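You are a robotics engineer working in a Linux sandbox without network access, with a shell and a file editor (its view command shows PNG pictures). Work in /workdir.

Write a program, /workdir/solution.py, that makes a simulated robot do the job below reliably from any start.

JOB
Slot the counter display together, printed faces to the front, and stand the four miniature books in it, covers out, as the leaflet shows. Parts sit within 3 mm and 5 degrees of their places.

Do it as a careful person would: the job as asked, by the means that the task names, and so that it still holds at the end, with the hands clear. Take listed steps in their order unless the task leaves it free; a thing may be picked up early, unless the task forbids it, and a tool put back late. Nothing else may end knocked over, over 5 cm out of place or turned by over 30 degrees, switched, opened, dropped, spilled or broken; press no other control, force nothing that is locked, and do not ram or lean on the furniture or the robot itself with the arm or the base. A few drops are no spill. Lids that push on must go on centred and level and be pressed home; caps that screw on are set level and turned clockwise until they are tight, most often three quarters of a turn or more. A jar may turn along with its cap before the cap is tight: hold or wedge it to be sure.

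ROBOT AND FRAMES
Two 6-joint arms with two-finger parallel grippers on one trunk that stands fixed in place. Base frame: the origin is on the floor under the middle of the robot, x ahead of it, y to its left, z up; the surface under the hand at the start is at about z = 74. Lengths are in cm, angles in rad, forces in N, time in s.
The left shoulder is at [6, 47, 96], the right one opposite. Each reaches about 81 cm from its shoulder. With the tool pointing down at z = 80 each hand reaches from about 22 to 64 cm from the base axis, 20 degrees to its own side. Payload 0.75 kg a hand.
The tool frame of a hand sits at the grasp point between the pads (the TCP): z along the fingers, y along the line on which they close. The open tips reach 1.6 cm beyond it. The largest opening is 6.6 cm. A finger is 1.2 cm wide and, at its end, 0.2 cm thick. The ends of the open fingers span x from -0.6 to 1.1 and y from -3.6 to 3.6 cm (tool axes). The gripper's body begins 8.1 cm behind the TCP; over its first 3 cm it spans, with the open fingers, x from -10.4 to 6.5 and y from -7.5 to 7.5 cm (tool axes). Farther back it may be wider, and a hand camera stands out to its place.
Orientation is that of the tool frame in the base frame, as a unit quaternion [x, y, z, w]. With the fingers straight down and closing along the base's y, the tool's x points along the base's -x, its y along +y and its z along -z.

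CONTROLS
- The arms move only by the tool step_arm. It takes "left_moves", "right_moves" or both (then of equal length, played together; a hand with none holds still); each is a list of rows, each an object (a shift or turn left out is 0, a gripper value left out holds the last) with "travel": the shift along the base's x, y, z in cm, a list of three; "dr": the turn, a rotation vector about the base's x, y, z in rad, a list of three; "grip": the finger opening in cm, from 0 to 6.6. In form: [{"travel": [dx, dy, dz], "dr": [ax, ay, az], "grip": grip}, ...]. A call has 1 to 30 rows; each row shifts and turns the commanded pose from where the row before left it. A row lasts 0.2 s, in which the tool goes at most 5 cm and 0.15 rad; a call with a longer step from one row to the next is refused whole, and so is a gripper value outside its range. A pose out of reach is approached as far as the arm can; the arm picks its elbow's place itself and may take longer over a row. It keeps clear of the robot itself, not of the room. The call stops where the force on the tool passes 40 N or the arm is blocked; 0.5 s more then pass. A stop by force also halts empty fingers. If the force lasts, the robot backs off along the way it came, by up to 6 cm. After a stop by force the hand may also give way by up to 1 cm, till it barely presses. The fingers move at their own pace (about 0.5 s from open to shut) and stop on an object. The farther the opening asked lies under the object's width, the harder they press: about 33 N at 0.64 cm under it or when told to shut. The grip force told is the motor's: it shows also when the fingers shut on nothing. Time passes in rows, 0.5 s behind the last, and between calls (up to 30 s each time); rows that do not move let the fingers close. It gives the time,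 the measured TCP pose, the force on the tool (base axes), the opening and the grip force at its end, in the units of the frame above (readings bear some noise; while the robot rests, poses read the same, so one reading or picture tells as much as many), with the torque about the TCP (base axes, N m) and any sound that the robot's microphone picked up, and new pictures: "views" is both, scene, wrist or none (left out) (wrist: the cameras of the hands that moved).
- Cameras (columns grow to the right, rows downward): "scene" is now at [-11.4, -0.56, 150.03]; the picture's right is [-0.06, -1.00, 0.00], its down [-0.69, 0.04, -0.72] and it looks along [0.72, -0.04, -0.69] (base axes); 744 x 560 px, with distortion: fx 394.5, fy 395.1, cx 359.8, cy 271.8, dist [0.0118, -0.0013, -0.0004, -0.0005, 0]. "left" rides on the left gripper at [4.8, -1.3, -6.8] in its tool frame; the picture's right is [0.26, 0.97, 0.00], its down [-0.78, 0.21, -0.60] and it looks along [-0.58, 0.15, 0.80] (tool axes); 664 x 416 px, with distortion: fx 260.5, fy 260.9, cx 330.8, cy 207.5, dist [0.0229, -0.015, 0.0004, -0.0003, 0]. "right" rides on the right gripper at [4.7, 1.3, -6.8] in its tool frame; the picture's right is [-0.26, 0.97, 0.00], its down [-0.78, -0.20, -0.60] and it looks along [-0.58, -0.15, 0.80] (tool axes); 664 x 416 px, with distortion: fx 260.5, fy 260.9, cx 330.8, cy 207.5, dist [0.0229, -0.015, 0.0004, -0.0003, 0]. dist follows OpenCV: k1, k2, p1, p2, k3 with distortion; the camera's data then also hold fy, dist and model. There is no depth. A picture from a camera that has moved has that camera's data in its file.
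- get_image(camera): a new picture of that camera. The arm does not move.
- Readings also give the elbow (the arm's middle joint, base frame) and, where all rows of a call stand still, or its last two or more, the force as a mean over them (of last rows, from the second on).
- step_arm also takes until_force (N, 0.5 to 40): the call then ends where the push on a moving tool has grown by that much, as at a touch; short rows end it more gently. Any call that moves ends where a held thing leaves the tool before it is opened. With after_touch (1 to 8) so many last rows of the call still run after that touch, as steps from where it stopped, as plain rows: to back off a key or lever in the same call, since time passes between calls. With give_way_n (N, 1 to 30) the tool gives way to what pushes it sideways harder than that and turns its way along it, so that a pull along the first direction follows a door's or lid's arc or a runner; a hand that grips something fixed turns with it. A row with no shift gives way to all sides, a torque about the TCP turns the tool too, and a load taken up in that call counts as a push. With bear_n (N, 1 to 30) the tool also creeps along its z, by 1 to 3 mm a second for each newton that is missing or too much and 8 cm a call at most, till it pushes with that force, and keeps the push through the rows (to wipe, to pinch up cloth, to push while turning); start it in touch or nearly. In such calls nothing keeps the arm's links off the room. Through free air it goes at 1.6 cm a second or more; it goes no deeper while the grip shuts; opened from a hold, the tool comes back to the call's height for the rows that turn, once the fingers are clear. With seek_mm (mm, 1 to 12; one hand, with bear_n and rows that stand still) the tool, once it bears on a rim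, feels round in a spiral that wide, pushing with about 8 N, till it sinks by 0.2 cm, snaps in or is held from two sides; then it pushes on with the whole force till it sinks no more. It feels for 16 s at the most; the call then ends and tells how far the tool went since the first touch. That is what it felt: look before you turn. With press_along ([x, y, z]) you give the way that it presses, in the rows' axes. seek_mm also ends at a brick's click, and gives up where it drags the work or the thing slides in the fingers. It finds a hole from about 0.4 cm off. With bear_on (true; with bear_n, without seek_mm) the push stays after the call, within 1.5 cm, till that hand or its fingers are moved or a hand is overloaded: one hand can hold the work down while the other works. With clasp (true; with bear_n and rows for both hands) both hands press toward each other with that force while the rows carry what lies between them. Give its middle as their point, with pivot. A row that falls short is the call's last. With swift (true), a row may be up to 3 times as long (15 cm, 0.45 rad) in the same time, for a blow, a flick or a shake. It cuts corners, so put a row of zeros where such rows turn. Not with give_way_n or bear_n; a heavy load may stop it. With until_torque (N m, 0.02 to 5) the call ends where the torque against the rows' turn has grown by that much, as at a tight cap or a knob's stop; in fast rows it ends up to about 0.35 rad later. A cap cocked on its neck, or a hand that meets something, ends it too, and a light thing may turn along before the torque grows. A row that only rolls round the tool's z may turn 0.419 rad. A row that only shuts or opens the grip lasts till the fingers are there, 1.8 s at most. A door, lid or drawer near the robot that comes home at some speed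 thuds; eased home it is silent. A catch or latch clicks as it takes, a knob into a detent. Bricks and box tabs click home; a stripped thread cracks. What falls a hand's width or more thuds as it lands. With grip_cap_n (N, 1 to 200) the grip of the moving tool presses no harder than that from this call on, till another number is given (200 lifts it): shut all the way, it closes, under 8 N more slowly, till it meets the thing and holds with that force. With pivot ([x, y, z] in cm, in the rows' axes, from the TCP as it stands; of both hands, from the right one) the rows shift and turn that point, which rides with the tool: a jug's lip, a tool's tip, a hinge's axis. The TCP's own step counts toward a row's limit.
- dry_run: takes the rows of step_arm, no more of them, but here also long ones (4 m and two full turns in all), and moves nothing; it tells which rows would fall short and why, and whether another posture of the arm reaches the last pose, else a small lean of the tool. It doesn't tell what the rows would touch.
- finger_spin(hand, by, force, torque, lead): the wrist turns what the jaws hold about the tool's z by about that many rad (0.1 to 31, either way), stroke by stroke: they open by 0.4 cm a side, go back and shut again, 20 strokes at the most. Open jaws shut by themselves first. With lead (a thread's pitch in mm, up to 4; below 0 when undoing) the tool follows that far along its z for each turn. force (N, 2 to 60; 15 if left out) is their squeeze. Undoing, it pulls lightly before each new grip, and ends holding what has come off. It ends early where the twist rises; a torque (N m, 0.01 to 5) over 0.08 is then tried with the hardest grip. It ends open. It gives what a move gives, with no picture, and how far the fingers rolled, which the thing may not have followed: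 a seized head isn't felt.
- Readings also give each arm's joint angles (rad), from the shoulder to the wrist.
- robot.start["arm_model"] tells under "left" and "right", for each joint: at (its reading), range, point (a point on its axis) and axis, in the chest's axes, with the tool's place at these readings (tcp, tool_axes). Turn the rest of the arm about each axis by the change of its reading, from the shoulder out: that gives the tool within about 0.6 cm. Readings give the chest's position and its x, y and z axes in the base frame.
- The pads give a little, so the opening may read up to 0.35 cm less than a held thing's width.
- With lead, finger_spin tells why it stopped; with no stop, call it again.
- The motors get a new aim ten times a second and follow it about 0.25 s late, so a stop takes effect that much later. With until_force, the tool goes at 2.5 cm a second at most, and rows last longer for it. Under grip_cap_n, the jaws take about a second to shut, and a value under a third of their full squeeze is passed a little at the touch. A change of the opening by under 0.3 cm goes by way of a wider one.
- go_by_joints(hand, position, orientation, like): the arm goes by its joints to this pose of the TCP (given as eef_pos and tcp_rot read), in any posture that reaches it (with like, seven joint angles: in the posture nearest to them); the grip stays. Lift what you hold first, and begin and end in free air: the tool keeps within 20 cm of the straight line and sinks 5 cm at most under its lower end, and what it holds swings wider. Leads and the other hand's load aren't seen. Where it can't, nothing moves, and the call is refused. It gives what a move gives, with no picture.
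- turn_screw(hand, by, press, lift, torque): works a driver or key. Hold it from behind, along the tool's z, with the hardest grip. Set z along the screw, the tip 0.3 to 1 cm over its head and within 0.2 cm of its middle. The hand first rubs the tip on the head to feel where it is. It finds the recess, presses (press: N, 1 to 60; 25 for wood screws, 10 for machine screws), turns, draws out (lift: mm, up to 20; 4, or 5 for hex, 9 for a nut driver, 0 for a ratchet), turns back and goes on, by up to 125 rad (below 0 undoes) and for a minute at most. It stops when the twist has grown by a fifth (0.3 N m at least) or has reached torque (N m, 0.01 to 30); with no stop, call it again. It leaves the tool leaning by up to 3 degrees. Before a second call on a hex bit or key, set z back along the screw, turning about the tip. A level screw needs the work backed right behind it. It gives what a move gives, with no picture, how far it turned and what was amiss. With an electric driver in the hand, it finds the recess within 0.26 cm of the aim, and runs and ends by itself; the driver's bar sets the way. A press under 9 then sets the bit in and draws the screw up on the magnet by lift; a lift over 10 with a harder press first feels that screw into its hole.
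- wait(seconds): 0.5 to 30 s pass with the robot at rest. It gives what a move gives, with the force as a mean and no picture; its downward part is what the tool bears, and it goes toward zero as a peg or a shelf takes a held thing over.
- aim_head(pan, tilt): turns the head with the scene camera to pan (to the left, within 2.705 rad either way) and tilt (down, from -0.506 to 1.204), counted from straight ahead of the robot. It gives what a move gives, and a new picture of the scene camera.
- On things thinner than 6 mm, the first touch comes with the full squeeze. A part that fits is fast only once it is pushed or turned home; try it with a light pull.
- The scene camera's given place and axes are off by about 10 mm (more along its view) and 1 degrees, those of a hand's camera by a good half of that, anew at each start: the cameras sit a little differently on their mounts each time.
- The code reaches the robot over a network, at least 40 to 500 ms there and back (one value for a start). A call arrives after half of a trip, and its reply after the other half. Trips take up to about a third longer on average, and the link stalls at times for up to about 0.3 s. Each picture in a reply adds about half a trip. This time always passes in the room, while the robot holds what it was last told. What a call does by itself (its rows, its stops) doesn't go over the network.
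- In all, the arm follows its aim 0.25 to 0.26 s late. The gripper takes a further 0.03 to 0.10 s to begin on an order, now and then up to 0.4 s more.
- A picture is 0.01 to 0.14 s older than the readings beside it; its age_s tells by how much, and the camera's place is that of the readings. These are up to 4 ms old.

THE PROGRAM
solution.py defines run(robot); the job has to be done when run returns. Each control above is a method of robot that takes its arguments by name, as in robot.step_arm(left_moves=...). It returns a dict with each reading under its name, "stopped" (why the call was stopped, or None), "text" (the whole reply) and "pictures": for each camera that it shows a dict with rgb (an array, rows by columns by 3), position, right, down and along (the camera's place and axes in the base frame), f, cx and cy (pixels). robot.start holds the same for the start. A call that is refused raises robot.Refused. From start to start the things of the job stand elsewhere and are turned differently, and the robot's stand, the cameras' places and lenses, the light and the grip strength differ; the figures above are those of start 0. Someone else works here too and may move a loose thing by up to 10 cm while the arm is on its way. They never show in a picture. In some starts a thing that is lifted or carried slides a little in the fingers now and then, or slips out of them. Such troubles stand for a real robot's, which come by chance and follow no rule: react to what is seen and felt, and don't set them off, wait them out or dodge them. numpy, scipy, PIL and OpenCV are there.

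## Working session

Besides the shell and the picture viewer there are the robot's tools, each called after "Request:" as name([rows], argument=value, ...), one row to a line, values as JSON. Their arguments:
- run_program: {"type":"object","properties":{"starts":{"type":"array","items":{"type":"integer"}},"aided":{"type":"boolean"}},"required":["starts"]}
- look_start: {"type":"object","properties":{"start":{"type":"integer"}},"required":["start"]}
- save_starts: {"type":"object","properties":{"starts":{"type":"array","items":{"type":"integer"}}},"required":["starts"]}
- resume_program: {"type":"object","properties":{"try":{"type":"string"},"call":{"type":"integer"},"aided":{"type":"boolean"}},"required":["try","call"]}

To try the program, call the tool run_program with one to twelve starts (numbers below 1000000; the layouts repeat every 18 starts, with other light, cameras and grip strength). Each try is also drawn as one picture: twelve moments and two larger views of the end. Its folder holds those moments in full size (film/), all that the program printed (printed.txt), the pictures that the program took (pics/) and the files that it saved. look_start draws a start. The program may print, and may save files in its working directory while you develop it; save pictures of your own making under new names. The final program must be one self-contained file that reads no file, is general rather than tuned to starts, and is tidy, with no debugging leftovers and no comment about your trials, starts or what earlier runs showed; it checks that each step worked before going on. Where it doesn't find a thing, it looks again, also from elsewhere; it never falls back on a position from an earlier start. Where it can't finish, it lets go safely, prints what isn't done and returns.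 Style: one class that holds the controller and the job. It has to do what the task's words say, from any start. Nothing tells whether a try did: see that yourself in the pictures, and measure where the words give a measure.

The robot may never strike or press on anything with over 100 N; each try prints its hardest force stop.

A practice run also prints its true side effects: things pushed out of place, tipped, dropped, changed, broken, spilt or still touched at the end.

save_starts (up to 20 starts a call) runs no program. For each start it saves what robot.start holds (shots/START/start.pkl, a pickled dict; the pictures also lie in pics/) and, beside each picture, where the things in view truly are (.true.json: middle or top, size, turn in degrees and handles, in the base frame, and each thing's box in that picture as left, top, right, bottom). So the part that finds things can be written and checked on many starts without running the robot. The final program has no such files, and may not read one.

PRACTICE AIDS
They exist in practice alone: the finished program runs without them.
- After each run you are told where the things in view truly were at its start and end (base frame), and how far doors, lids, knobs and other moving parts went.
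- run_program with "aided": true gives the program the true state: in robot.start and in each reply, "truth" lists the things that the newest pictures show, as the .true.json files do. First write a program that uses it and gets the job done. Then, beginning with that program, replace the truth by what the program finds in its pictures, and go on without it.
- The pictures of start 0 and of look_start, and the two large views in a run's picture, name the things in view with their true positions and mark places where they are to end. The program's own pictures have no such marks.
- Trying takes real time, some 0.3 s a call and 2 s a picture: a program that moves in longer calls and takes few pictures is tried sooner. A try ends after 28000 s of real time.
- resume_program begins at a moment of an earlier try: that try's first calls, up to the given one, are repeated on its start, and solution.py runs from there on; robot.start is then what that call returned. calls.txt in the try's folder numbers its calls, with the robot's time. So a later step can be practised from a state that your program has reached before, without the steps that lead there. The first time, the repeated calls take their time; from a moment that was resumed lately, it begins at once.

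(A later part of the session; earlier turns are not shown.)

```bash
cd /workdir; cat src/f_plan.py src/h_stock.py
```

```text
# ---------------------------------------------------------------- the display

DOWN = turn(y=180)
TIP = 1.73
SIDES = ("left side", "right side")
CROSSES = ("back", "middle", "lip")
CARDS = SIDES + CROSSES + ("header",)
HOLDERS = ("cross holder", "side holder")
STANDS = HOLDERS + ("plinth",)
RANGES = {"cross holder": (-60, 0), "side holder": (-5, 52), "plinth": (-40, 40)}
ORDER = SIDES + ("step",) + CROSSES + ("header",) + BOOKS

# Where the cards wait, in their holder's axes.
RACKS = {
    "left side": ("side holder", shift(3.5, 6, BOARD) @ turn(z=90)),
    "right side": ("side holder", shift(-3.5, 6, BOARD) @ turn(z=90)),
    "lip": ("cross holder", shift(0, -13, BOARD)),
    "header": ("cross holder", shift(0, 0.5, BOARD)),
    "middle": ("cross holder", shift(0, 6.8, BOARD)),
    "back": ("cross holder", shift(0, 12.2, BOARD)),
}
SHELF = shift(0, -6.5, BOARD)

# Where the leaflet puts each part, in the plinth's axes.
SEATS = {
    "left side": shift(-7.5, 0, 0.6) @ turn(z=90), "right side": shift(7.5, 0, 0.6) @ turn(z=90),
    "step": shift(0, 1.5, 2), "back": shift(0, 3.8, 2), "middle": shift(0, -0.8, 2), "lip": shift(0, -4.58, 2),
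    "header": shift(0, 3.8, 17),
    "red": shift(-3.6, 1.5, 8), "green": shift(3.6, 1.5, 8),
    "yellow": shift(-3.6, -2.67, 2), "blue": shift(3.6, -2.67, 2),
}

# The heights over its seat at which each part comes to a narrow place.
GATES = {"left side": (1.4,), "right side": (1.4,), "step": (14.0,),
         "back": (14.0, 8.5, 5.45), "middle": (7.95, 6.0, 4.55, 3.4), "lip": (3.6, 1.8),
         "header": (2.0,), "red": (2.8,), "green": (2.8,), "yellow": (3.6,), "blue": (3.6,)}

# How closely each part is lined up before it goes in, along and across.
SLACKS = {**dict.fromkeys(SIDES, (0.13, 0.08)), "step": (0.1, 0.12), **dict.fromkeys(CROSSES, (0.11, 0.09)),
          "header": (0.15, 0.07), **dict.fromkeys(BOOKS, (0.15, 0.2))}

# How high over its seat a part may be let go, where the hand has no room lower down.
DROPS = {"middle": 1.5}

# The fingers' opening for taking each part, and for letting it go.
OPENINGS = {**dict.fromkeys(CARDS, (2.2, 1.2)), **dict.fromkeys(SIDES, (2.2, 2.2)),
            **dict.fromkeys(BOOKS, (6.6, 6.35)), "step": (6.2, 5.0)}
APPROACH = 5.0
LIFT = shift(z=2.8)
WORK_YAW = -148
SUPPORT = 6.5

# The tilts about x and y in which a fallen book is searched for, and those in which one can be laid down.
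TUMBLES = [tilts for tilts in product(range(0, 180, 30), range(-90, 91, 30)) if any(tilts)]
RESTS = ((0, 0), (90, 0), (-90, 0), (0, 90), (0, -90))

# The tilts in which a fallen card is searched for: lying or leaning, with either face up.
SPRAWLS = [face * np.array(tilts) for face in (1, -1)
           for tilts in ([(90, 0)], list(product(range(15, 166, 25), range(-75, 76, 25))))]

# The turns in its own plane after which a card has much the same outline.
LOOKALIKES = {**dict.fromkeys(CROSSES + ("header",), (180,)), "back": (90, 180, 270)}

# Where the fingers span a lying card: its width there, and places (x, z) with the turn of that line about y.
# The back and the middle are only narrow between a slot and their end.
WAISTS = {**dict.fromkeys(SIDES, (5.0, [(-5.3, 2.5, 90), *product([3.66], [11.4], (16, 4, 28))])),
          "back": (1.32, [*product((-8.7, 8.7), (3, 6.5), [0])]), "middle": (1.32, [(-8.7, 2.5, 0), (8.7, 2.5, 0)]),
          "lip": (3.6, [*product((0, -3, 3, -6, 6), [1.8], [90])]), "header": (6.0, [(-5.3, 5, 90), (5.3, 5, 90)])}

# How far poses may be off before a picture is looked at.
MOUNT_DOUBT = spread(0.5, 0.5, 0.9, 0.45, 0.45, 0.45)
HAND_DOUBT = spread(0.25, 0.25, 0.25, 0.6, 0.6, 0.6)
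STAND_DOUBT = spread(0.35, 0.35, 0.01, 0.03, 0.03, 1.3)
SMALL_DOUBT = spread(0.4, 0.4, 0.02, 0.1, 0.1, 4)
FALLEN_DOUBT = spread(0.4, 0.4, 0.4, 4, 4, 4)
RACK_DOUBT = spread(0.3, 0.06, 0.02, 2.5, 0.1, 0.5)
SEAT_DOUBT = spread(0.01, 0.01, 0.01, 0.3, 0.05, 0.05)
NUDGE_DOUBT = spread(0.05, 0.05, 0.01, 0.05, 0.05, 0.7)
LEANING_DOUBT = spread(0.03, 0.02, 0.02, 1.5, 0.1, 0.1)
LANDING_DOUBT = spread(0.12, 0.05, 0.7, 1.5, 1.0, 0.3)
HOLD_DOUBT = spread(0.25, 0.05, 0.25, 1.5, 2.5, 1.5)
CLAMP_DOUBT = spread(0.25, 0.02, 0.25, 0.5, 2.5, 0.5)


def pinch(tip, tilt, flip, lean=0.0, across=0.0):
    """The tool's pose on a part, with the fingertips at tip.

    The fingers close along the part's y, turned by across about z.  tilt takes
    the hand to the side in the fingers' plane, and lean takes it out of that plane."""
    return shift(*tip) @ turn(z=across) @ turn(x=lean) @ turn(y=tilt) @ DOWN @ turn(z=180 * flip) @ shift(z=-TIP)


def grasps(name, shape):
    """The ways to hold a part, each with its cost, the tool's pose for taking it and that for carrying it.

    A card that is taken with a lean straightens up between the fingers.  The
    header is best held with the camera on its printed side."""
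    top = shape.high[2]
    if name in SIDES:
        ways = [(abs(tilt) / 25, (3.2 - tilt / 80, 0, 11.2), tilt, 0, 0) for tilt in range(-50, 11, 10)]
    elif name in BOOKS:
        ways = [(abs(tilt - 35) / 20 + 6 * (1.7 - depth), (0, 0, top - depth), tilt, 0, -90)
                for tilt in (25, 30, 35, 45, 55) for depth in (1.7, 1.25)]
    elif name == "step":
        ways = [(tilt / 25 + abs(x) / 3 + 2.3 - depth, (x, 0, top - depth), tilt, 0, 0)
                for tilt in (0, 10, 20, 30) for x in (2, 0, -2, -4) for depth in (2.3, 1.6)]
    else:
        depths = {lean: 2.2 if top > 10 and lean < 6 else 1.4 for lean in ((0, 5, 10, 15, 21) if top > 8 else (0,))}
        ways = [(tilt / 30 + abs(x) / 3 + lean / 3, (x, 0, top - depth), tilt, lean, 0)
                for tilt in (0, 10, 20, 30, 45, 60) for x in (0, -3, 3, 6) for lean, depth in depths.items()]
    flips = (0.7, 0.0) if name == "header" else (0.0, 0.33)
    return sorted([(cost + flips[flip], pinch(tip, tilt, flip, lean, across), pinch(tip, tilt, flip, 0, across))
                   for cost, tip, tilt, lean, across in ways for flip in (0, 1)], key=lambda way: way[0])


def all_round(shape):
    """The tool's poses for holding a book from any side, across its width or its thickness."""
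    return [pinch((0, 0, shape.high[2] / 2 + 2.2 * np.cos(tilt * DEG)), tilt, flip, 0, across) @ shift(z=0.4)
            for tilt, flip, across in product(range(-180, 180, 15), (0, 1), (-90, 0))]


def leaning_grasps():
    """Ways to take the step, as grasps gives them, with the hand leant away from what stands close beside it."""
    ways = product((0, -3, 3, -5.5, 5.5), (0, 15, 30), (0, 1), (-16, 16, -24, 24))
    return [(6 + abs(x) / 3 + tilt / 25 + abs(lean) / 8, *[pinch((x, -0.02 * lean, 4.4), tilt, flip, lean)] * 2)
            for x, tilt, flip, lean in ways]


def waist_grasps(name, face):
    """Ways to pinch a card between two of its edges, from the side of its back (face 1) or its front (-1).

    The lowest corner of the fingertips is pressed a little beyond the card."""
    ways = []
    for (x, z, by), tilt, flip in product(WAISTS[name][1], range(-50, 51, 10), (0, 1)):
        grip = pinch((0, 0, 0), tilt, flip, across=90)
        grip = turn(y=by) @ turn(x=-90 * face) @ grip @ shift(0.49 * np.sign(grip[2, 0].round(3)) - 0.29)
        ways.append((3 + (tilt / 30) ** 2 + abs(x) / 6 * (name == "lip"), shift(x, -0.4 * face, z) @ grip,
                     shift(np.clip(x, -8.34, 8.34), -0.2 * face, z) @ grip))
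    return ways


def corner_grasps(name, shape, leans=(0,)):
    """Ways to pinch a card by its faces, at one of its lower corners."""
    ways = []
    for end, tilt, flip, lean in product((1, -1), range(60, 211, 30), (0, 1), leans):
        tip = shift(end * (shape.high[0] - 2), 0, 3.6 if name == "header" else 1.6) @ turn(y=end * tilt)
        ways.append((abs(lean) / 8, tip @ pinch((0, 0, 0), 0, flip, lean), tip @ pinch((0, 0, 0), 0, flip)))
    return ways


def meeting_places(seed):
    """Poses of a card, turned at random, in the air between the two shoulders."""
    random = np.random.default_rng(seed)
    poses = np.tile(np.eye(4), (1200, 1, 1))
    poses[:, :3, :3] = Rotation.from_quat(random.standard_normal((len(poses), 4))).as_matrix()
    poses[:, :3, 3] = random.uniform((30, -12, 92), (46, 12, 108), (len(poses), 3))
    return poses


def finger_skin(gap):
    """Points along the fingers' edges, in the tool's axes."""
    points = []
    for sign in (1, -1):
        blade, root = finger_points(gap, sign)
        share = np.linspace(0, 1, 7)[:, None, None]
        points += [(blade[:4] * (1 - share) + blade[[4, 6, 5, 7]] * share).reshape(-1, 3), root]
    return np.vstack(points)


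HAND_SKIN = np.vstack([box_skin(low, high, 2.2) for low, high in HAND_BOXES])


def clearance(poses, points, boxes, floor=TABLE_Z, most=4.0):
    """For each pose, how near points that ride on it come to the boxes or the floor."""
    poses = np.reshape(poses, (-1, 4, 4))
    middle = (points.min(0) + points.max(0)) / 2
    radius = np.linalg.norm(points - middle, axis=1).max()
    least = np.minimum((poses[:, 2, :3] @ points.T).min(1) + poses[:, 2, 3] - floor, most)
    if not boxes:
        return least
    places, lows, highs = map(np.array, zip(*boxes))
    local = (poses[:, :3] @ np.append(middle, 1) - places[:, None, :3, 3]) @ places[:, :3, :3]
    bounds = np.linalg.norm(local - np.clip(local, lows[:, None], highs[:, None]), axis=2) - radius
    for number in np.argsort(bounds.min(1)):
        near = bounds[number] < least
        if near.any():
            least[near] = np.minimum(least[near], box_distance(poses[near], points, boxes[number]))
    return least


def forearm_room(arm, angles, boxes):
    """For rows of angles, how near the forearm comes to the boxes."""
    return clearance(forward(arm, angles)[1][2], np.linspace(arm.points[2], arm.points[4], 8), boxes, most=7.5) - 3.5


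def joint_line(arm, start, end, pace):
    """Joint angles along a straight line in joint space, eased at both ends, its start left out."""
    poses = forward(arm, np.linspace(start, end, 7))[0]
    steps = np.abs([difference(b, a) for a, b in zip(poses, poses[1:])])
    length = 6 * max(np.linalg.norm(steps[:, :3], axis=1).max(), 28 * np.linalg.norm(steps[:, 3:], axis=1).max())
    count = int(max(length, 20 * np.abs(end - start).max()) / pace) + 3
    speeds = np.minimum(np.minimum(np.arange(count), np.arange(count)[::-1]) * 0.4 + 0.3, 1)
    return start + np.outer(np.cumsum(speeds) / speeds.sum(), end - start)

    # ------------------------------------------------------------ taking stock

    def likeliest(self, views, names, others, poses, enough):
        """Fits the first of the things from one after another of these poses, till enough of it shows.

        The first pose is the one to be expected, and stays unless another is clearly
        better.  The best fit is kept, and the answer is whether it is borne out."""
        name, found = names[0], []
        for pose in poses:
            self.frames[self.mover(name)].pose = pose
            result = self.refit(views, names, others, 3 if found else 1)
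            share = result.share[name] * (name in result.shown)
            found.append((share + 0.1 * (not found), share > 0, self.frames[self.mover(name)].pose))
            if share > enough * (0.7 if len(found) > 1 else 1):
                break
        _, shown, self.frames[self.mover(name)].pose = max(found, key=lambda entry: entry[0])
        return shown

    def recount_dots(self, name, views):
        """Moves a cross panel by a row or a column of its dots if it fits better there, and tells whether it does."""
        poses = [self.frames[name].pose @ shift(x * 13 / 6, 0, z * 3) for x, z in product((0, -1, 1), repeat=2)]
        results = []
        for pose in poses:
            self.frames[name].pose = pose
            results.append(fit(self.frames, views, [name], {name: SEAT_DOUBT}, ()))
        shares = [result.share[name] * (result.count[name] > 0.5 * results[0].count[name]) for result in results]
        best = np.argmax([shares[0] + 0.04, *shares[1:]])
        self.frames[name].pose = poses[best]
        return best > 0

    def inspect(self, name, *cameras):
        """Looks at a thing and at what it stands in or goes into, and tells whether it is about where it was.

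        A held part that shows poorly may have slid or, in free air, swung between
        the fingertips.  A book whose spine is not yet known may face the other way."""
        views, root = self.look(*cameras), lineage(self.frames, name)[-1]
        names = list(dict.fromkeys([name] + self.group("plinth" if root in HANDS else root)))
        others = [other for other in self.things(*names) if "scene" in cameras and (
            other in STANDS or np.linalg.norm(difference(self.pose(other), self.pose(name))[:2]) < 18)]
        swings = (15, -15, 30, -30, 45, -45) if root in HANDS and not self.entering(name) else ()
        poses = [self.frames[self.mover(name)].pose @ turn(y=by) for by in (0, 0, *swings)]
        if root in BOOKS and self.votes[name][0] < 0.5:
            poses.append(poses[0] @ turn(z=180))
        shown = self.likeliest(views, names, others, poses, 0.7 * (root in HANDS))
        if shown and name in CROSSES and self.recount_dots(name, views):
            self.refit(views, names, others)
        return shown

    def calibrate(self):
        """Finds how each hand's camera sits, from the outline of its fingers."""
        for hand in self.hands.values():
            views = self.look(hand.name)
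            first = develop(self.robot.start["pictures"][hand.name], self.whites[hand.name])
            first.camera, first.aside, first.gap = hand.eye, 2.0, self.robot.start[hand.name + "_finger_gap"]
            given = self.frames[hand.eye].pose
            for along in (0, 1.5, -1.5, 3, -3):
                self.frames[hand.eye].pose = given @ shift(z=along)
                result = fit(self.frames, [first, *views], [hand.name], {hand.eye: MOUNT_DOUBT}, (1, 0.4, 0.15))
                if result.share[hand.name] > 0.85 - 0.05 * self.setbacks:
                    break
            else:
                self.frames[hand.eye].pose = given
                raise RuntimeError(f"the {hand.name} camera does not show its fingers")

    def anchor(self, views, names):
        """Fits all three cameras to the things, and then shifts the whole to where the hands are read."""
        read = np.array([self.pose(name)[:2, 3] for name in HANDS]) @ [1, 1j]
        doubts = {name: self.doubt(name) for name in names}
        fit(self.frames, views[:1], names, {"scene": spread(1, 1, 1.5, 1, 1, 1), **doubts})
        for name, view in zip(HANDS, views[1:]):
            fit(self.frames, [view], names, {name: spread(1.2, 1.2, 0.6, 2, 2, 2)}, (1, 0.5, 0.2))
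        result = fit(self.frames, views, names, {**dict.fromkeys(("scene",) + HANDS, 2 * HAND_DOUBT), **doubts})
        seen = np.array([self.pose(name)[:2, 3] for name in HANDS]) @ [1, 1j]
        angle = np.angle((read[0] - read[1]) / (seen[0] - seen[1]))
        move = read.mean() - seen.mean() * np.exp(1j * angle)
        for part in self.frames.values():
            if part.parent is None:
                part.pose = twist([move.real, move.imag, 0, 0, 0, angle]) @ part.pose
        for name in HANDS:
            self.learn_offsets(self.hands[name], result.sigma[name])

    def seek(self, name, views):
        """Searches for a thing near where it was and then everywhere, if need be from other places."""
        x, y = self.pose(name)[:2, 3] if name in self.frames else (0, 0)
        for side in (14, 34, None):
            for area in [((x - 12, x + 12), (y - 12, y + 12))] * bool(x) + [()]:
                if self.find(name, views, *area):
                    if name in self.refit(views, self.group(name), self.things(*self.group(name))).shown:
                        return views
            if side is None:
                raise RuntimeError(f"the {name} is not to be seen")
            for hand in self.hands.values():
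                if not hand.held:
                    self.watch(hand, [(42, side * hand.side, TABLE_Z)], 180 - 50 * hand.side, 55, 36)
            views = self.look("scene", *HANDS)
            self.refit(views, [stand for stand in STANDS if stand != name])

    def survey(self):
        """Finds everything, and how the cameras truly sit.  Each new try looks with the head turned otherwise."""
        self.frames.pop("scene", None)
        self.whites.clear()
        self.note(self.robot.aim_head(pan=(0.0, 0.2, -0.2)[self.setbacks % 3], tilt=0.85 + 0.1 * (self.setbacks % 2)))
        for hand in self.hands.values():
            here = self.pose(hand.name)
            self.slide(hand, shift(-2, 3 * hand.side, max(0, 102 - here[2, 3])) @ here, 2, OPEN)
        for hand in self.hands.values():
            self.park(hand)
        self.calibrate()
        views = self.look("scene", *HANDS)
        for name in STANDS:
            if not self.find(name, views[:1], ys=RANGES[name]):
                raise RuntimeError(f"the {name} is not to be seen")
        self.anchor(views, list(STANDS + CARDS))
        self.front = table_front(views[0], self.pose("scene"))
        for view in views:
            view.front = self.front
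        for name in ("step",) + BOOKS:
            if not self.find(name, views):
                views = self.seek(name, views)
        self.refit(views, self.things())

    def take_stock(self):
        """Stands back, and searches anew for whatever is no longer where it was."""
        for hand in self.hands.values():
            if not hand.held:
                self.park(hand)
        views = self.look("scene", *HANDS)
        names = sorted(self.things(), key=lambda name: name not in HOLDERS)
        result = self.refit(views, names)
        for name in names:
            missed = name in self.dropped or (result.count[name] >= 10 and name not in result.shown)
            if missed and self.frames[name].parent is None:
                views = self.seek(name, views)
            self.dropped.discard(name)
```

```bash
cd /workdir; sed -n 1,260p src/g_core.py
```

```text
# ---------------------------------------------------------------- the robot at work

# The least step that each joint makes reliably from rest (rad), and the way (cm) that gets them all sliding.
LEAST_STEP = np.array([1.3, 7, 7, 7, 7, 6]) / 1000
RUN_UP = 1.5
OPEN = 6.6

# The robot's platform, with the berth that the arms give it, and their pedestals.
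BODY = [(np.eye(4), *box) for box in np.array([[(-40, -70, 0), (19, 70, 84)],
                                               [(-2, 39, 0), (14, 55, 100)], [(-2, -55, 0), (14, -39, 100)]])]


class Assembler:
    """Drives the two arms and does the job.  A step that fails raises RuntimeError."""

    def __init__(self, robot):
        self.robot = robot
        self.shapes = make_shapes()
        self.frames, self.hands, self.lenses, self.whites, self.front = {}, {}, {}, {}, 27.0
        self.votes = {name: np.zeros(2) for name in ("plinth",) + BOOKS}
        self.done, self.gone, self.dropped, self.fallen = [], set(), set(), set()
        self.tries, self.grasps_used, self.setbacks = Counter(), Counter(), 0
        start = robot.start
        for name in HANDS:
            angles = np.array(start[name + "_joint angles"])[MOTORS]
            arm = make_arm(start["arm_model"][name], start["chest position"])
            self.hands[name] = Record(
                name=name, eye=name + " eye", hold=name + " hold", side=1 if name == "left" else -1, arm=arm,
                held=None, width=0.0, errand=None, aim=angles + friction(arm, angles)[0][0],
                sag=np.zeros(6), repeats=0, offsets=np.zeros(9), rest=np.zeros(6),
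                doubt=np.diag(np.append(np.array([0.7, 0.8, 0.9, 1.4, 1.6, 1.8]) * DEG, [0.2] * 3) ** 2))
            read = shift(*start[name + "_eef_pos"])
            read[:3, :3] = Rotation.from_quat(start[name + "_tcp_rot"]).as_matrix()
            self.frames[name] = frame(read)
            self.frames[name + " eye"] = frame(inverse(read) @ camera_pose(start["pictures"][name]), name)
            self.frames[name + " hold"] = frame(np.eye(4), name)
        self.note(start)

    # ------------------------------------------------------------ where the hands are

    def other(self, hand):
        return self.hands["right" if hand.name == "left" else "left"]

    def note(self, reply):
        """Takes over the readings of a reply."""
        for hand in self.hands.values():
            hand.angles = np.array(reply[hand.name + "_joint angles"])[MOTORS]
            hand.gap = reply[hand.name + "_finger_gap"]
            self.frames[hand.name].pose = self.tool_at(hand, hand.angles)[0]
        return reply

    def pose(self, name):
        return placed(self.frames, name)

    def tool_at(self, hand, angles):
        """Where the tool truly is when the joints read these angles."""
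        tools = forward(hand.arm, angles + hand.offsets[:6])[0]
        return displaced(tools, hand.rest + np.append(hand.offsets[6:], [0] * 3))

    def angles_for(self, hand, poses):
        angles, room = backward(hand.arm, displaced(poses, -hand.rest - np.append(hand.offsets[6:], [0] * 3)))
        return angles - hand.offsets[:6], room

    def learn_offsets(self, hand, sigma):
        """Explains the tool's pose, as a picture gave it, by offsets of the joints and the shoulder."""
        seen, hand.rest = self.frames[hand.name].pose, np.zeros(6)
        slopes = np.c_[jacobian(hand.arm, hand.angles), np.eye(6, 3)]
        noise = np.diag(spread(0.15, 0.15, 0.15, 0.35, 0.35, 0.35) ** 2 + np.repeat(sigma.reshape(2, 3).max(1), 3) ** 2)
        gain = hand.doubt @ slopes.T @ np.linalg.inv(slopes @ hand.doubt @ slopes.T + noise)
        hand.offsets = hand.offsets + gain @ difference(seen, self.tool_at(hand, hand.angles)[0])
        hand.doubt = 1.03 * (hand.doubt - gain @ slopes @ hand.doubt)
        hand.rest = difference(seen, self.tool_at(hand, hand.angles)[0])

    # ------------------------------------------------------------ moving

    def play(self, hand, path, gap=None, free=True):
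        """Takes the joints through these angles, aiming past them by their friction and sag.

        In free air, the sag is learnt anew from where the joints come to rest."""
        path = np.array([hand.angles, *path])
        sags, spans = friction(hand.arm, path)
        slack, run = np.clip((hand.aim - path[0] - sags[0] - hand.sag) / spans[0], -1, 1), np.zeros(6)
        aims = [hand.aim]
        for step, angles, sag, span in zip(np.diff(path, axis=0), path[1:], sags[1:], spans[1:]):
            run = np.where(step * run < 0, 0, run) + step
            slack = np.clip(slack + step / 0.001, -1, 1) * (run != 0)
            aims.append(angles + sag + hand.sag + slack * span)
        self.send(hand, aims, gap)
        if free:
            hand.repeats = hand.repeats + 1 if np.abs(path[-1] - path[0]).max() < 0.1 else 0
            slid = (np.maximum(np.abs(run), np.abs(path[-1] - path[0])) > LEAST_STEP) & (slack != 0)
            gain = (0.5, 0.8, 0.5, 0.35)[min(hand.repeats, 3)] * slid
            hand.sag = np.clip(hand.sag + gain * (path[-1] - hand.angles), -3 * spans[-1], 3 * spans[-1])

    def reckon_aim(self, hand, lag):
        """Corrects the record of the arm's aim where, in free air, the joints lag by more than sag can explain."""
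        span = 1.5 * friction(hand.arm, hand.angles)[1][0]
        sag = np.clip(lag, -span, span)
        hand.aim, hand.sag = hand.aim - lag + sag, np.where(sag == lag, hand.sag, sag)

    def send(self, hand, aims, gap=None):
        poses = forward(hand.arm, aims)[0]
        rows = []
        for six in map(difference, poses[1:], poses):
            count = int(max(np.linalg.norm(six[:3]) / 4.8, np.linalg.norm(six[3:]) / 0.145)) + 1
            row = {"travel": (six[:3] / count).tolist(), "dr": (six[3:] / count).tolist()}
            rows += [row if gap is None else dict(row, grip=gap)] * count
        hand.aim = aims[-1]
        for first in range(0, len(rows), 30):
            reply = self.note(self.robot.step_arm(**{hand.name + "_moves": rows[first:first + 30]}))
            if why := reply["stopped"] or next((key for key in reply if "out of reach" in key), None):
                hand.aim = self.slack_aim(hand)
                raise RuntimeError(f"the {hand.name} arm was stopped: {why}")

    def set_gap(self, hand, gap):
        self.note(self.robot.step_arm(**{hand.name + "_moves": [{"grip": gap}]}))

    def slack_aim(self, hand):
        """The aim at which the arm stays where it is and presses on nothing."""
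        return hand.angles + friction(hand.arm, hand.angles)[0][0] + hand.sag

    def path_for(self, hand, poses):
        angles, room = self.angles_for(hand, poses)
        if room.min() < -0.1 or np.abs(np.diff([hand.angles, *angles], axis=0)).max() > 1.0:
            raise RuntimeError(f"the {hand.name} hand cannot reach")
        return angles

    def slide(self, hand, pose, pace=1.0, gap=None, free=True):
        """Moves the tool along a straight line, by pace (cm) a row, and ends gently."""
        poses = line(self.pose(hand.name), pose, pace)
        last = poses[-2] if len(poses) > 1 else self.pose(hand.name)
        poses = [*poses[:-1], displaced(last, 0.7 * difference(pose, last)), pose]
        self.play(hand, self.path_for(hand, poses), gap, free)

    def stroke(self, hand, start, end, point=(0, 0, TIP), free=True):
        """Draws the tool back to start, and takes it to end at an even pace.

        Only joints that slide all the way stop where they should.  So those with
        little to do are left where they stick, and the others make up for it at
        a point of the tool."""
        plain = self.path_for(hand, [start, *line(start, end, 0.28)])
        slopes = jacobian(hand.arm, plain[-1])
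        slopes[:3] += np.cross(slopes[3:].T, end[:3, :3] @ point).T
        slopes *= np.array([1, 1, 0.7, 4, 4, 7])[:, None]
        idle = np.abs(plain[-1] - plain[0]) < 0.0013 * len(plain)
        stuck, path = np.zeros(6, bool), plain
        for joints in ([1, 2, 3, 4, 5], [0]):
            stuck[joints] = (idle & (np.abs(path[-1] - hand.angles) < LEAST_STEP * (1 if free else 1.6)))[joints]
            path = np.where(stuck, hand.angles, plain)
            live = slopes[:, ~stuck]
            damped = np.linalg.inv(live.T @ live + 60 * np.eye(live.shape[1]))
            path[:, ~stuck] -= (path - plain) @ slopes.T @ live @ damped
        away = np.linalg.norm(difference(start, self.pose(hand.name))[:3])
        back = np.linspace(hand.angles, path[0], 2 + int(away / 0.8))
        self.play(hand, [*back[1:], *path, *path[-1:].repeat(0 if free else 2, 0)], free=free)

    def wiggle(self, hand, point, radius, sink=0.0):
        """Swings a point of the tool twice round a level circle by the wrist alone, while the arm pushes down."""
        tool = shift(z=-sink) @ forward(hand.arm, hand.aim)[0][0]
        wrist = carry(tool @ inverse(hand.arm.tool), hand.arm.points[4])
        lever = carry(tool, point) - wrist
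        phases = np.arange(10) * 2 * np.pi / 5
        turns = np.cross([0, 0, 1], np.c_[np.cos(phases), np.sin(phases), 0 * phases]) * radius / lever[2]
        poses = [shift(*wrist) @ twist([0, 0, 0, *by]) @ shift(*-wrist) @ tool for by in turns]
        self.send(hand, [hand.aim, *backward(hand.arm, poses + [tool] * 3)[0]])

    def miss(self, hand, pose, points, axes):
        """How far points of the tool are from where they would be at this pose, along these axes."""
        return np.abs((carry(self.pose(hand.name), points) - carry(pose, points)) @ axes[:3, :3]).max(0)

    def settle(self, hand, start, end, slack, points=((0, 0, TIP),), axes=None):
        """Repeats a stroke till it leaves points of the tool within slack of where they belong."""
        for _ in range(4):
            self.stroke(hand, start, end, np.mean(points, 0))
            miss = self.miss(hand, end, points, end if axes is None else axes)
            if np.all(miss <= slack):
                return
        if miss.max() > 0.9:
            raise RuntimeError(f"something is in the {hand.name} hand's way")

    # ------------------------------------------------------------ planning

    def boxes(self, names):
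        return [(self.pose(name), low, high) for name in names for low, high in self.frames[name].shape.boxes]

    def things(self, *but):
        """The names of what stands about, apart from what is held."""
        held = [hand.held for hand in self.hands.values()]
        return [name for name, part in self.frames.items() if part.shape and name not in held + list(but)]

    def arm_boxes(self, hand, angles=None):
        angles = hand.angles if angles is None else angles
        tool, wide = self.tool_at(hand, angles)[0], hand.gap / 2
        fingers = [((-1.7, -wide - 1.5, -2.5), (1.7, wide + 1.5, TIP)), ((-2.7, -wide - 3, -8.1), (3, wide + 3, -2.5))]
        boxes = [(tool, *np.array(box)) for box in [*HAND_BOXES, *fingers]] + limb_boxes(hand.arm, angles)
        if hand.held:
            part = tool @ inverse(self.pose(hand.name)) @ self.pose(hand.held)
            boxes += [(part, *box) for box in self.shapes[hand.held].boxes]
        return boxes

    def room_along(self, hand, angles, boxes):
        """How near the hand, its load and its forearm come to the boxes at each row of angles."""
        tools, parts = self.tool_at(hand, angles), [HAND_SKIN, finger_skin(hand.gap)]
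        if hand.held:
            parts.append(carry(inverse(self.pose(hand.name)) @ self.pose(hand.held), self.shapes[hand.held].rim))
        rooms = [clearance(tools, points, boxes) for points in parts]
        return np.minimum.reduce(rooms + [forearm_room(hand.arm, angles, boxes)])

    def stops(self, hand, angles):
        """Joint angles around these, mostly higher and nearer to the shoulder, that a route may go by."""
        tool = self.tool_at(hand, angles)[0]
        home = np.append(hand.arm.points[1, :2] - tool[:2, 3], 0)
        home /= np.linalg.norm(home)
        moves = [[0, 0, up] + home * back
                 for up, back in ((4, 0), (9, 0), (15, 0), (5, 4), (10, 5), (15, 7), (20, 12), (8, 12))]
        moves += [-tool[:3, 2] * back for back in (4, 9)]
        poses = [shift(*move) @ tool for move in moves]
        for six in np.random.default_rng(self.setbacks).standard_normal((50, 6)) * spread(7, 7, 6, 15, 15, 20):
            poses.append(displaced(tool, six + np.append(4 * home + [0, 0, 10], [0, 0, 0])))
        angles, room = self.angles_for(hand, poses)
        return angles[room > 1.5]

    def route(self, hand, goal):
        """A path of joint angles to the goal that keeps clear of everything, or None."""
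        boxes = self.boxes(self.things()) + self.arm_boxes(self.other(hand)) + BODY
        ends = np.array([hand.angles, goal])
        tight, spots = self.room_along(hand, ends, boxes), self.tool_at(hand, ends)[:, :3, 3]

        def clear(angles):
            away = np.linalg.norm(self.tool_at(hand, angles)[:, None, :3, 3] - spots, axis=2)
            return self.room_along(hand, angles, boxes) >= np.minimum((tight - 0.25 + 0.2 * away).min(1), 2.4)

        if tight[1] < 0.2:
            return None
        drawn_in = [0.3, -0.35, 1.5, 0, 1.5, ends[:, 5].mean()]
        nodes = np.vstack([self.stops(hand, ends[0]), self.stops(hand, goal), drawn_in])
        nodes = np.vstack([ends, nodes[clear(nodes)]])
        lengths = np.linalg.norm((nodes[:, None] - nodes) * [4, 4, 3, 1, 1.5, 1], axis=2) + 0.15
        checked = np.zeros(lengths.shape, bool)
        for _ in range(500):
            onward, way = dijkstra(lengths, indices=1, return_predecessors=True)[1], [0]
            while way[-1] > 1 or len(way) == 1:
                way.append(onward[way[-1]])
            if way[-1] < 0:
                break
            legs = list(zip(way, way[1:]))
            for a, b in sorted(legs, key=min):
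                checked[a, b] = checked[a, b] or clear(joint_line(hand.arm, nodes[a], nodes[b], 1.5)).all()
                if not checked[a, b]:
                    lengths[a, b] = lengths[b, a] = 0
                    break
            else:
                return np.vstack([joint_line(hand.arm, nodes[a], nodes[b], 2.4 if hand.held else 3.6) for a, b in legs])
        return None

    def travel(self, hand, pose, gap=None, make_room=True):
        """Takes the tool to a pose through free air.  The other hand gives way if it has to."""
        angles, room = self.angles_for(hand, pose)
```

```bash
cd /workdir; sed -n 261,505p src/g_core.py
```

```text
        if room[0] < 0:
            raise RuntimeError(f"the {hand.name} hand cannot reach")
        path = self.route(hand, angles[0])
        if path is None and make_room and not self.other(hand).held:
            self.park(self.other(hand), False)
            path = self.route(hand, angles[0])
        if path is None:
            raise RuntimeError(f"the {hand.name} hand finds no free way")
        meant = path[-1] + hand.sag
        self.play(hand, path, gap)
        self.reckon_aim(hand, meant - hand.angles)

    def park(self, hand, make_room=True):
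        """Takes a hand out to the side, from where it looks at the table's middle."""
        pose = shift(32, 38 * hand.side, 101) @ turn(z=-62 * hand.side) @ turn(y=-33) @ DOWN
        if np.abs(difference(pose, self.pose(hand.name))[:3]).max() > 2:
            self.travel(hand, pose, OPEN, make_room)

    # ------------------------------------------------------------ looking

    def mask(self, view, camera, own=None, tools=None):
        """Marks where the robot hides things in a view."""
        hulls = []
        for hand in self.hands.values():
            tool, angles = (tools or {}).get(hand.name, (self.pose(hand.name), hand.angles))
            hulls += [carry(tool, part) for sign in (1, -1) for part in finger_points(hand.gap, sign)]
            if hand.name != own:
                hulls += map(box_corners, [(tool, *box) for box in HAND_BOXES] + limb_boxes(hand.arm, angles))
        view.hidden = cv2.dilate(hull_mask(view, [carry(inverse(camera), hull) for hull in hulls]), np.ones((7, 7)))

    def look(self, *cameras):
        views = []
        for camera in cameras:
            picture = self.robot.get_image(camera=camera)["pictures"][camera]
            if camera not in self.whites:
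                self.whites[camera] = table_white(picture)
            view = develop(picture, self.whites[camera])
            view.front = self.front
            if camera == "scene":
                view.camera, view.aside = camera, 1.5
                self.frames.setdefault(camera, frame(camera_pose(picture)))
            else:
                view.camera, view.aside, view.gap = camera + " eye", 2.0, self.hands[camera].gap
            self.mask(view, self.pose(view.camera), camera)
            self.lenses[camera] = Record(size=view.size, focal=view.focal, centre=view.centre, dist=view.dist)
            views.append(view)
        return views

    def mover(self, name):
        """The frame by which a thing is moved in a fit: its own, or for a held one that between the fingertips."""
        return next((hand.hold for hand in self.hands.values() if hand.held == name), name)

    def doubt(self, name):
        """How far a thing may be from where it was last seen.  The sides are free to lean till the back ties them."""
        parent = self.frames[name].parent
        if self.mover(name) != name:
            return HOLD_DOUBT if name in CARDS else CLAMP_DOUBT
        if name in self.done:
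            return NUDGE_DOUBT if name not in CARDS else SEAT_DOUBT if "back" in self.done else LEANING_DOUBT
        if name in CARDS and parent:
            return RACK_DOUBT if parent in HOLDERS else LANDING_DOUBT
        return STAND_DOUBT if name in STANDS else SMALL_DOUBT if parent or level(self.pose(name)) else FALLEN_DOUBT

    def borne_out(self, name, result):
        """Whether a fit found enough of a thing's edges.

        A card may also be vouched for by what it stands in, and the step, which is
        as pale as the table, by the one picture that shows it best."""
        parent = self.frames[name].parent
        if name == "step" and parent is None and result.best[name] > 0.58:
            return True
        need = (0.36 if parent else 0.4 if name == "plinth" else 0.5) * 0.9 ** min(self.setbacks, 3)
        group = [other for other in self.group(parent) if other in result.count] if parent in STANDS else [name]
        weights = [result.count[other] + 1 for other in group]
        vouched = name in CARDS and np.average([result.share[other] for other in group], weights=weights) > 0.45
        return result.count[name] >= 10 and result.share[name] >= (0.6 * need if vouched else need)

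    def refit(self, views, names, others=(), scale=1.0):
        """Fits the hands that took the views, and these things, to the pictures, and tells which things show.

        The others only help to place the cameras.  Where the first of the things
        is not borne out, nothing is changed."""
        free = {}
        for view in views:
            if view.camera == "scene":
                free["scene"] = HAND_DOUBT / 2
            else:
                free[self.frames[view.camera].parent] = HAND_DOUBT
        cameras, movers = list(free), {name: self.mover(name) for name in [*names, *others]}
        for name in sorted(movers, key=lambda name: len(lineage(self.frames, name))):
            free[movers[name]] = self.doubt(name) * (1 if name in self.done or movers[name] in CARDS else scale)
        before = {name: self.frames[name].pose for name in free}
        result = fit(self.frames, views, list(movers), free)
        result.shown = [name for name in movers if self.borne_out(name, result)]
        kept = []
        if names[0] in result.shown:
            kept = cameras + [movers[name] for name in names if name in result.shown or name in STANDS]
        loose = [name for name in result.shown if kept and name in self.votes and self.frames[name].parent is None]
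        votes = {name: self.ballot(name, views) for name in loose if name in BOOKS or not self.done}
        for name in free:
            if name not in kept:
                self.frames[name].pose = before[name]
            elif name in HANDS:
                self.learn_offsets(self.hands[name], result.sigma[name])
        for name in self.done if kept else ():
            if name in CARDS and result.count.get(name, 0) >= 60:
                (self.gone.add if result.share[name] < 0.16 else self.gone.discard)(name)
        for name, cast_votes in votes.items():
            self.count_votes(name, cast_votes)
        return result

    def ballot(self, name, views):
        """Rows of what speaks for a thing's facing and for its being the right way up.

        A book's covers have a say once it is known which end is its top."""
        votes = [(facing_vote(self.frames, view, name), title_vote(self.frames, view, name)) for view in views]
        if name in BOOKS and self.votes[name][1] >= 0.5:
            votes += [(cover_vote(self.frames, view, name), 0) for view in views]
        return np.array(votes)

    def count_votes(self, name, votes):
        """Adds up the votes.  Where more speaks against it, a thing's record is turned round or over."""
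        totals = self.votes[name] + (votes * np.abs(votes)).sum(0)
        for total, half_turn in zip(totals, half_turns(self.shapes[name])):
            if total < 0:
                self.frames[name].pose = self.frames[name].pose @ half_turn
        self.votes[name] = np.abs(totals)

    def group(self, name):
        """A thing and all that stands in it."""
        return [name] + [other for other, part in self.frames.items() if part.parent == name]

    def ground(self, spots, *but):
        """The height of the table, of a holder's board or of the display's floors at these spots."""
        heights = np.full(len(spots), TABLE_Z)
        for name in STANDS + ("step",) * ("step" in self.done):
            if name in self.frames and name not in but:
                top = self.shapes[name].boxes[0, 1]
                heights[(np.abs(carry(inverse(self.pose(name)), spots))[:, :2] < top[:2]).all(1)] += top[2]
        return heights

    def find_in_rack(self, name, views):
        """Tells whether a card that has slipped out of the fingers has dropped back between its rails."""
        holder, rack = RACKS[name]
        fits = [(0.3, self.frames[name])]
        for along in range(-4, 5, 2):
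            self.frames[name] = frame(rack @ shift(along), holder, self.shapes[name])
            result = fit(self.frames, views, [name], {name: RACK_DOUBT * [3, 1, 1, 1, 1, 1]})
            fits.append((result.share[name] * (result.count[name] >= 25), self.frames[name]))
        self.frames[name] = max(fits, key=lambda entry: entry[0])[1]
        return self.frames[name].parent == holder

    def ways_to_rest(self, name):
        """Sets of stances in which a thing is searched for.  After a trouble, it may have fallen over."""
        shape, group = self.shapes[name], self.group(name)
        if name in HOLDERS:
            return [stances(shape, range(-130, -49, 5))]
        kinds = [stances(shape, range(0, 180 if group in (["plinth"], ["step"]) else 360, 12))]
        if name in CARDS:
            return kinds * (name == "header") + [stances(shape, range(0, 360, 15), tilts) for tilts in SPRAWLS]
        return kinds + [stances(shape, range(0, 360, 20), TUMBLES)] * bool(name in BOOKS and self.setbacks)

    def find(self, name, views, xs=(22, 72), ys=(-60, 52)):
        """Searches the views for a thing, and tells whether it is there."""
        if name in CARDS and self.find_in_rack(name, views):
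            return True
        self.frames.setdefault(name, frame(np.eye(4), None, self.shapes[name]))
        for card, (holder, pose) in RACKS.items():
            if holder == name:
                self.frames.setdefault(card, frame(pose, holder, self.shapes[card]))
        group, shape, core = self.group(name), self.shapes[name], self.shapes[name].boxes.mean(1)
        found = [entry for ways in self.ways_to_rest(name)
                 for entry in search(self.frames, views, group, ways, xs, ys, lambda spots: self.ground(spots, name))]
        found += [(match, pose @ shift(*core[0]) @ turn(y=by) @ shift(*-core[0]))
                  for match, pose in found for by in LOOKALIKES.get(name, ())]
        boxes = self.boxes([other for other in self.things(*group) if other in RACKS and other not in self.done])
        books = self.boxes([other for other in self.things(name) if other in BOOKS and name in BOOKS])
        first, best = {part: self.frames[part].pose for part in group}, (0.55, None)
        for match, pose in found:
            room = min(clearance(shift(z=0.5) @ pose, core if name in CARDS else shape.rim, boxes),
                       clearance(shift(z=0.5) @ pose, core, books))
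            if room < 0 or match < 0.6 * max(entry[0] for entry in found):
                continue
            self.frames[name].pose = pose
            free = {part: self.doubt(part) * (2.5 if part == name else 1) for part in group}
            free[name][2:5] *= not level(pose)
            result = fit(self.frames, views, group, free)
            merit = result.share[name] + 0.5 * match - 0.1 * (not level(pose))
            if result.count[name] >= 8 and merit > best[0]:
                best = merit, {part: self.frames[part].pose for part in group}
            for part in group:
                self.frames[part].pose = first[part]
        for part, pose in (best[1] or {}).items():
            self.frames[part].pose = pose
        if name in self.votes and len(group) == 1 and best[1]:
            self.votes[name] = np.array([0, 9.0 * level(self.pose(name))])
        return best[1] is not None

    def share_seen(self, hand, angles, points):
        """What share of the points a hand's camera would see at these joint angles."""
        tool, lens = self.tool_at(hand, angles)[0], self.lenses[hand.name]
        camera = tool @ self.frames[hand.eye].pose
        self.mask(lens, camera, hand.name, {hand.name: (tool, angles)})
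        seen = carry(inverse(camera), points)
        bodies = bodies_before(self.frames, camera, [hand.held for hand in self.hands.values()]).values()
        pixels = project(lens, seen)
        return np.mean(within(lens, pixels, 12) & (lookup(lens.hidden, pixels[:, None])[:, 0] == 0)
                       & (cast(bodies, camera, seen / seen[:, 2:])[0] > seen[:, 2] - 1))

    def watch(self, hand, points, azimuth, elevation=38, distance=23, busy=()):
        """Takes a hand to where its camera sees these points, as nearly as may be from the given side.

        busy are joint angles that the other arm is going to pass through."""
        other, eye, middle = self.other(hand), self.frames[hand.eye].pose, np.mean(points, 0)
        sight = eye[:3, :3] @ [0, -0.16, 0.987]
        upright = np.eye(4)
        upright[:3, :3] = Rotation.align_vectors([[0, 0, -1], [0, 1, 0]], [sight, [0, 1, 0]], [100, 1])[0].as_matrix()
        ways = np.array(list(product(range(-100, 101, 20), (-12, 0, 12, 24), range(-160, 161, 40), (0, 4, 9, 15))))
        costs = np.abs(ways) @ [1 / 22, 1 / 12, 1 / 90, 1 / 5]
        poses = np.tile(shift(*middle), (len(ways), 1, 1))
        turns = Rotation.from_euler("ZYZ", ways[:, :3] + [azimuth + 180, elevation - 90, 0], degrees=True)
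        poses[:, :3, :3] = turns.as_matrix()
        poses = poses @ upright
        targets = eye[:3, 3] + np.outer(distance + ways[:, 3], sight)
        poses[:, :3, 3] -= np.einsum("nij,nj->ni", poses[:, :3, :3], targets)
        angles, room = self.angles_for(hand, poses)
        fixed = self.boxes(self.things()) + BODY
        moving = [box for row in [other.angles, *busy] for box in self.arm_boxes(other, row)] if len(busy) else []
        order = np.array([number for number in np.argsort(costs) if room[number] > 1.5], int)
        best, least, tried = None, np.inf, 0
        for chosen in np.array_split(order, len(order) // 30 + 1):
            if not len(chosen) or costs[chosen[0]] > least or tried > 30:
                break
            free = np.minimum(self.room_along(hand, angles[chosen], fixed) + 0.5,
                              self.room_along(hand, angles[chosen], moving))
            for number in chosen[free > 3]:
                if costs[number] < least:
                    tried += 1
                    cost = costs[number] + 7 * (1 - self.share_seen(hand, angles[number], points))
                    if cost < least:
                        best, least = poses[number], cost
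        if best is None:
            raise RuntimeError(f"the {hand.name} hand finds no place to look from")
        if np.abs(difference(best, self.pose(hand.name)) * [1, 1, 1, 20, 20, 20]).max() > 2:
            self.travel(hand, best, OPEN)
```

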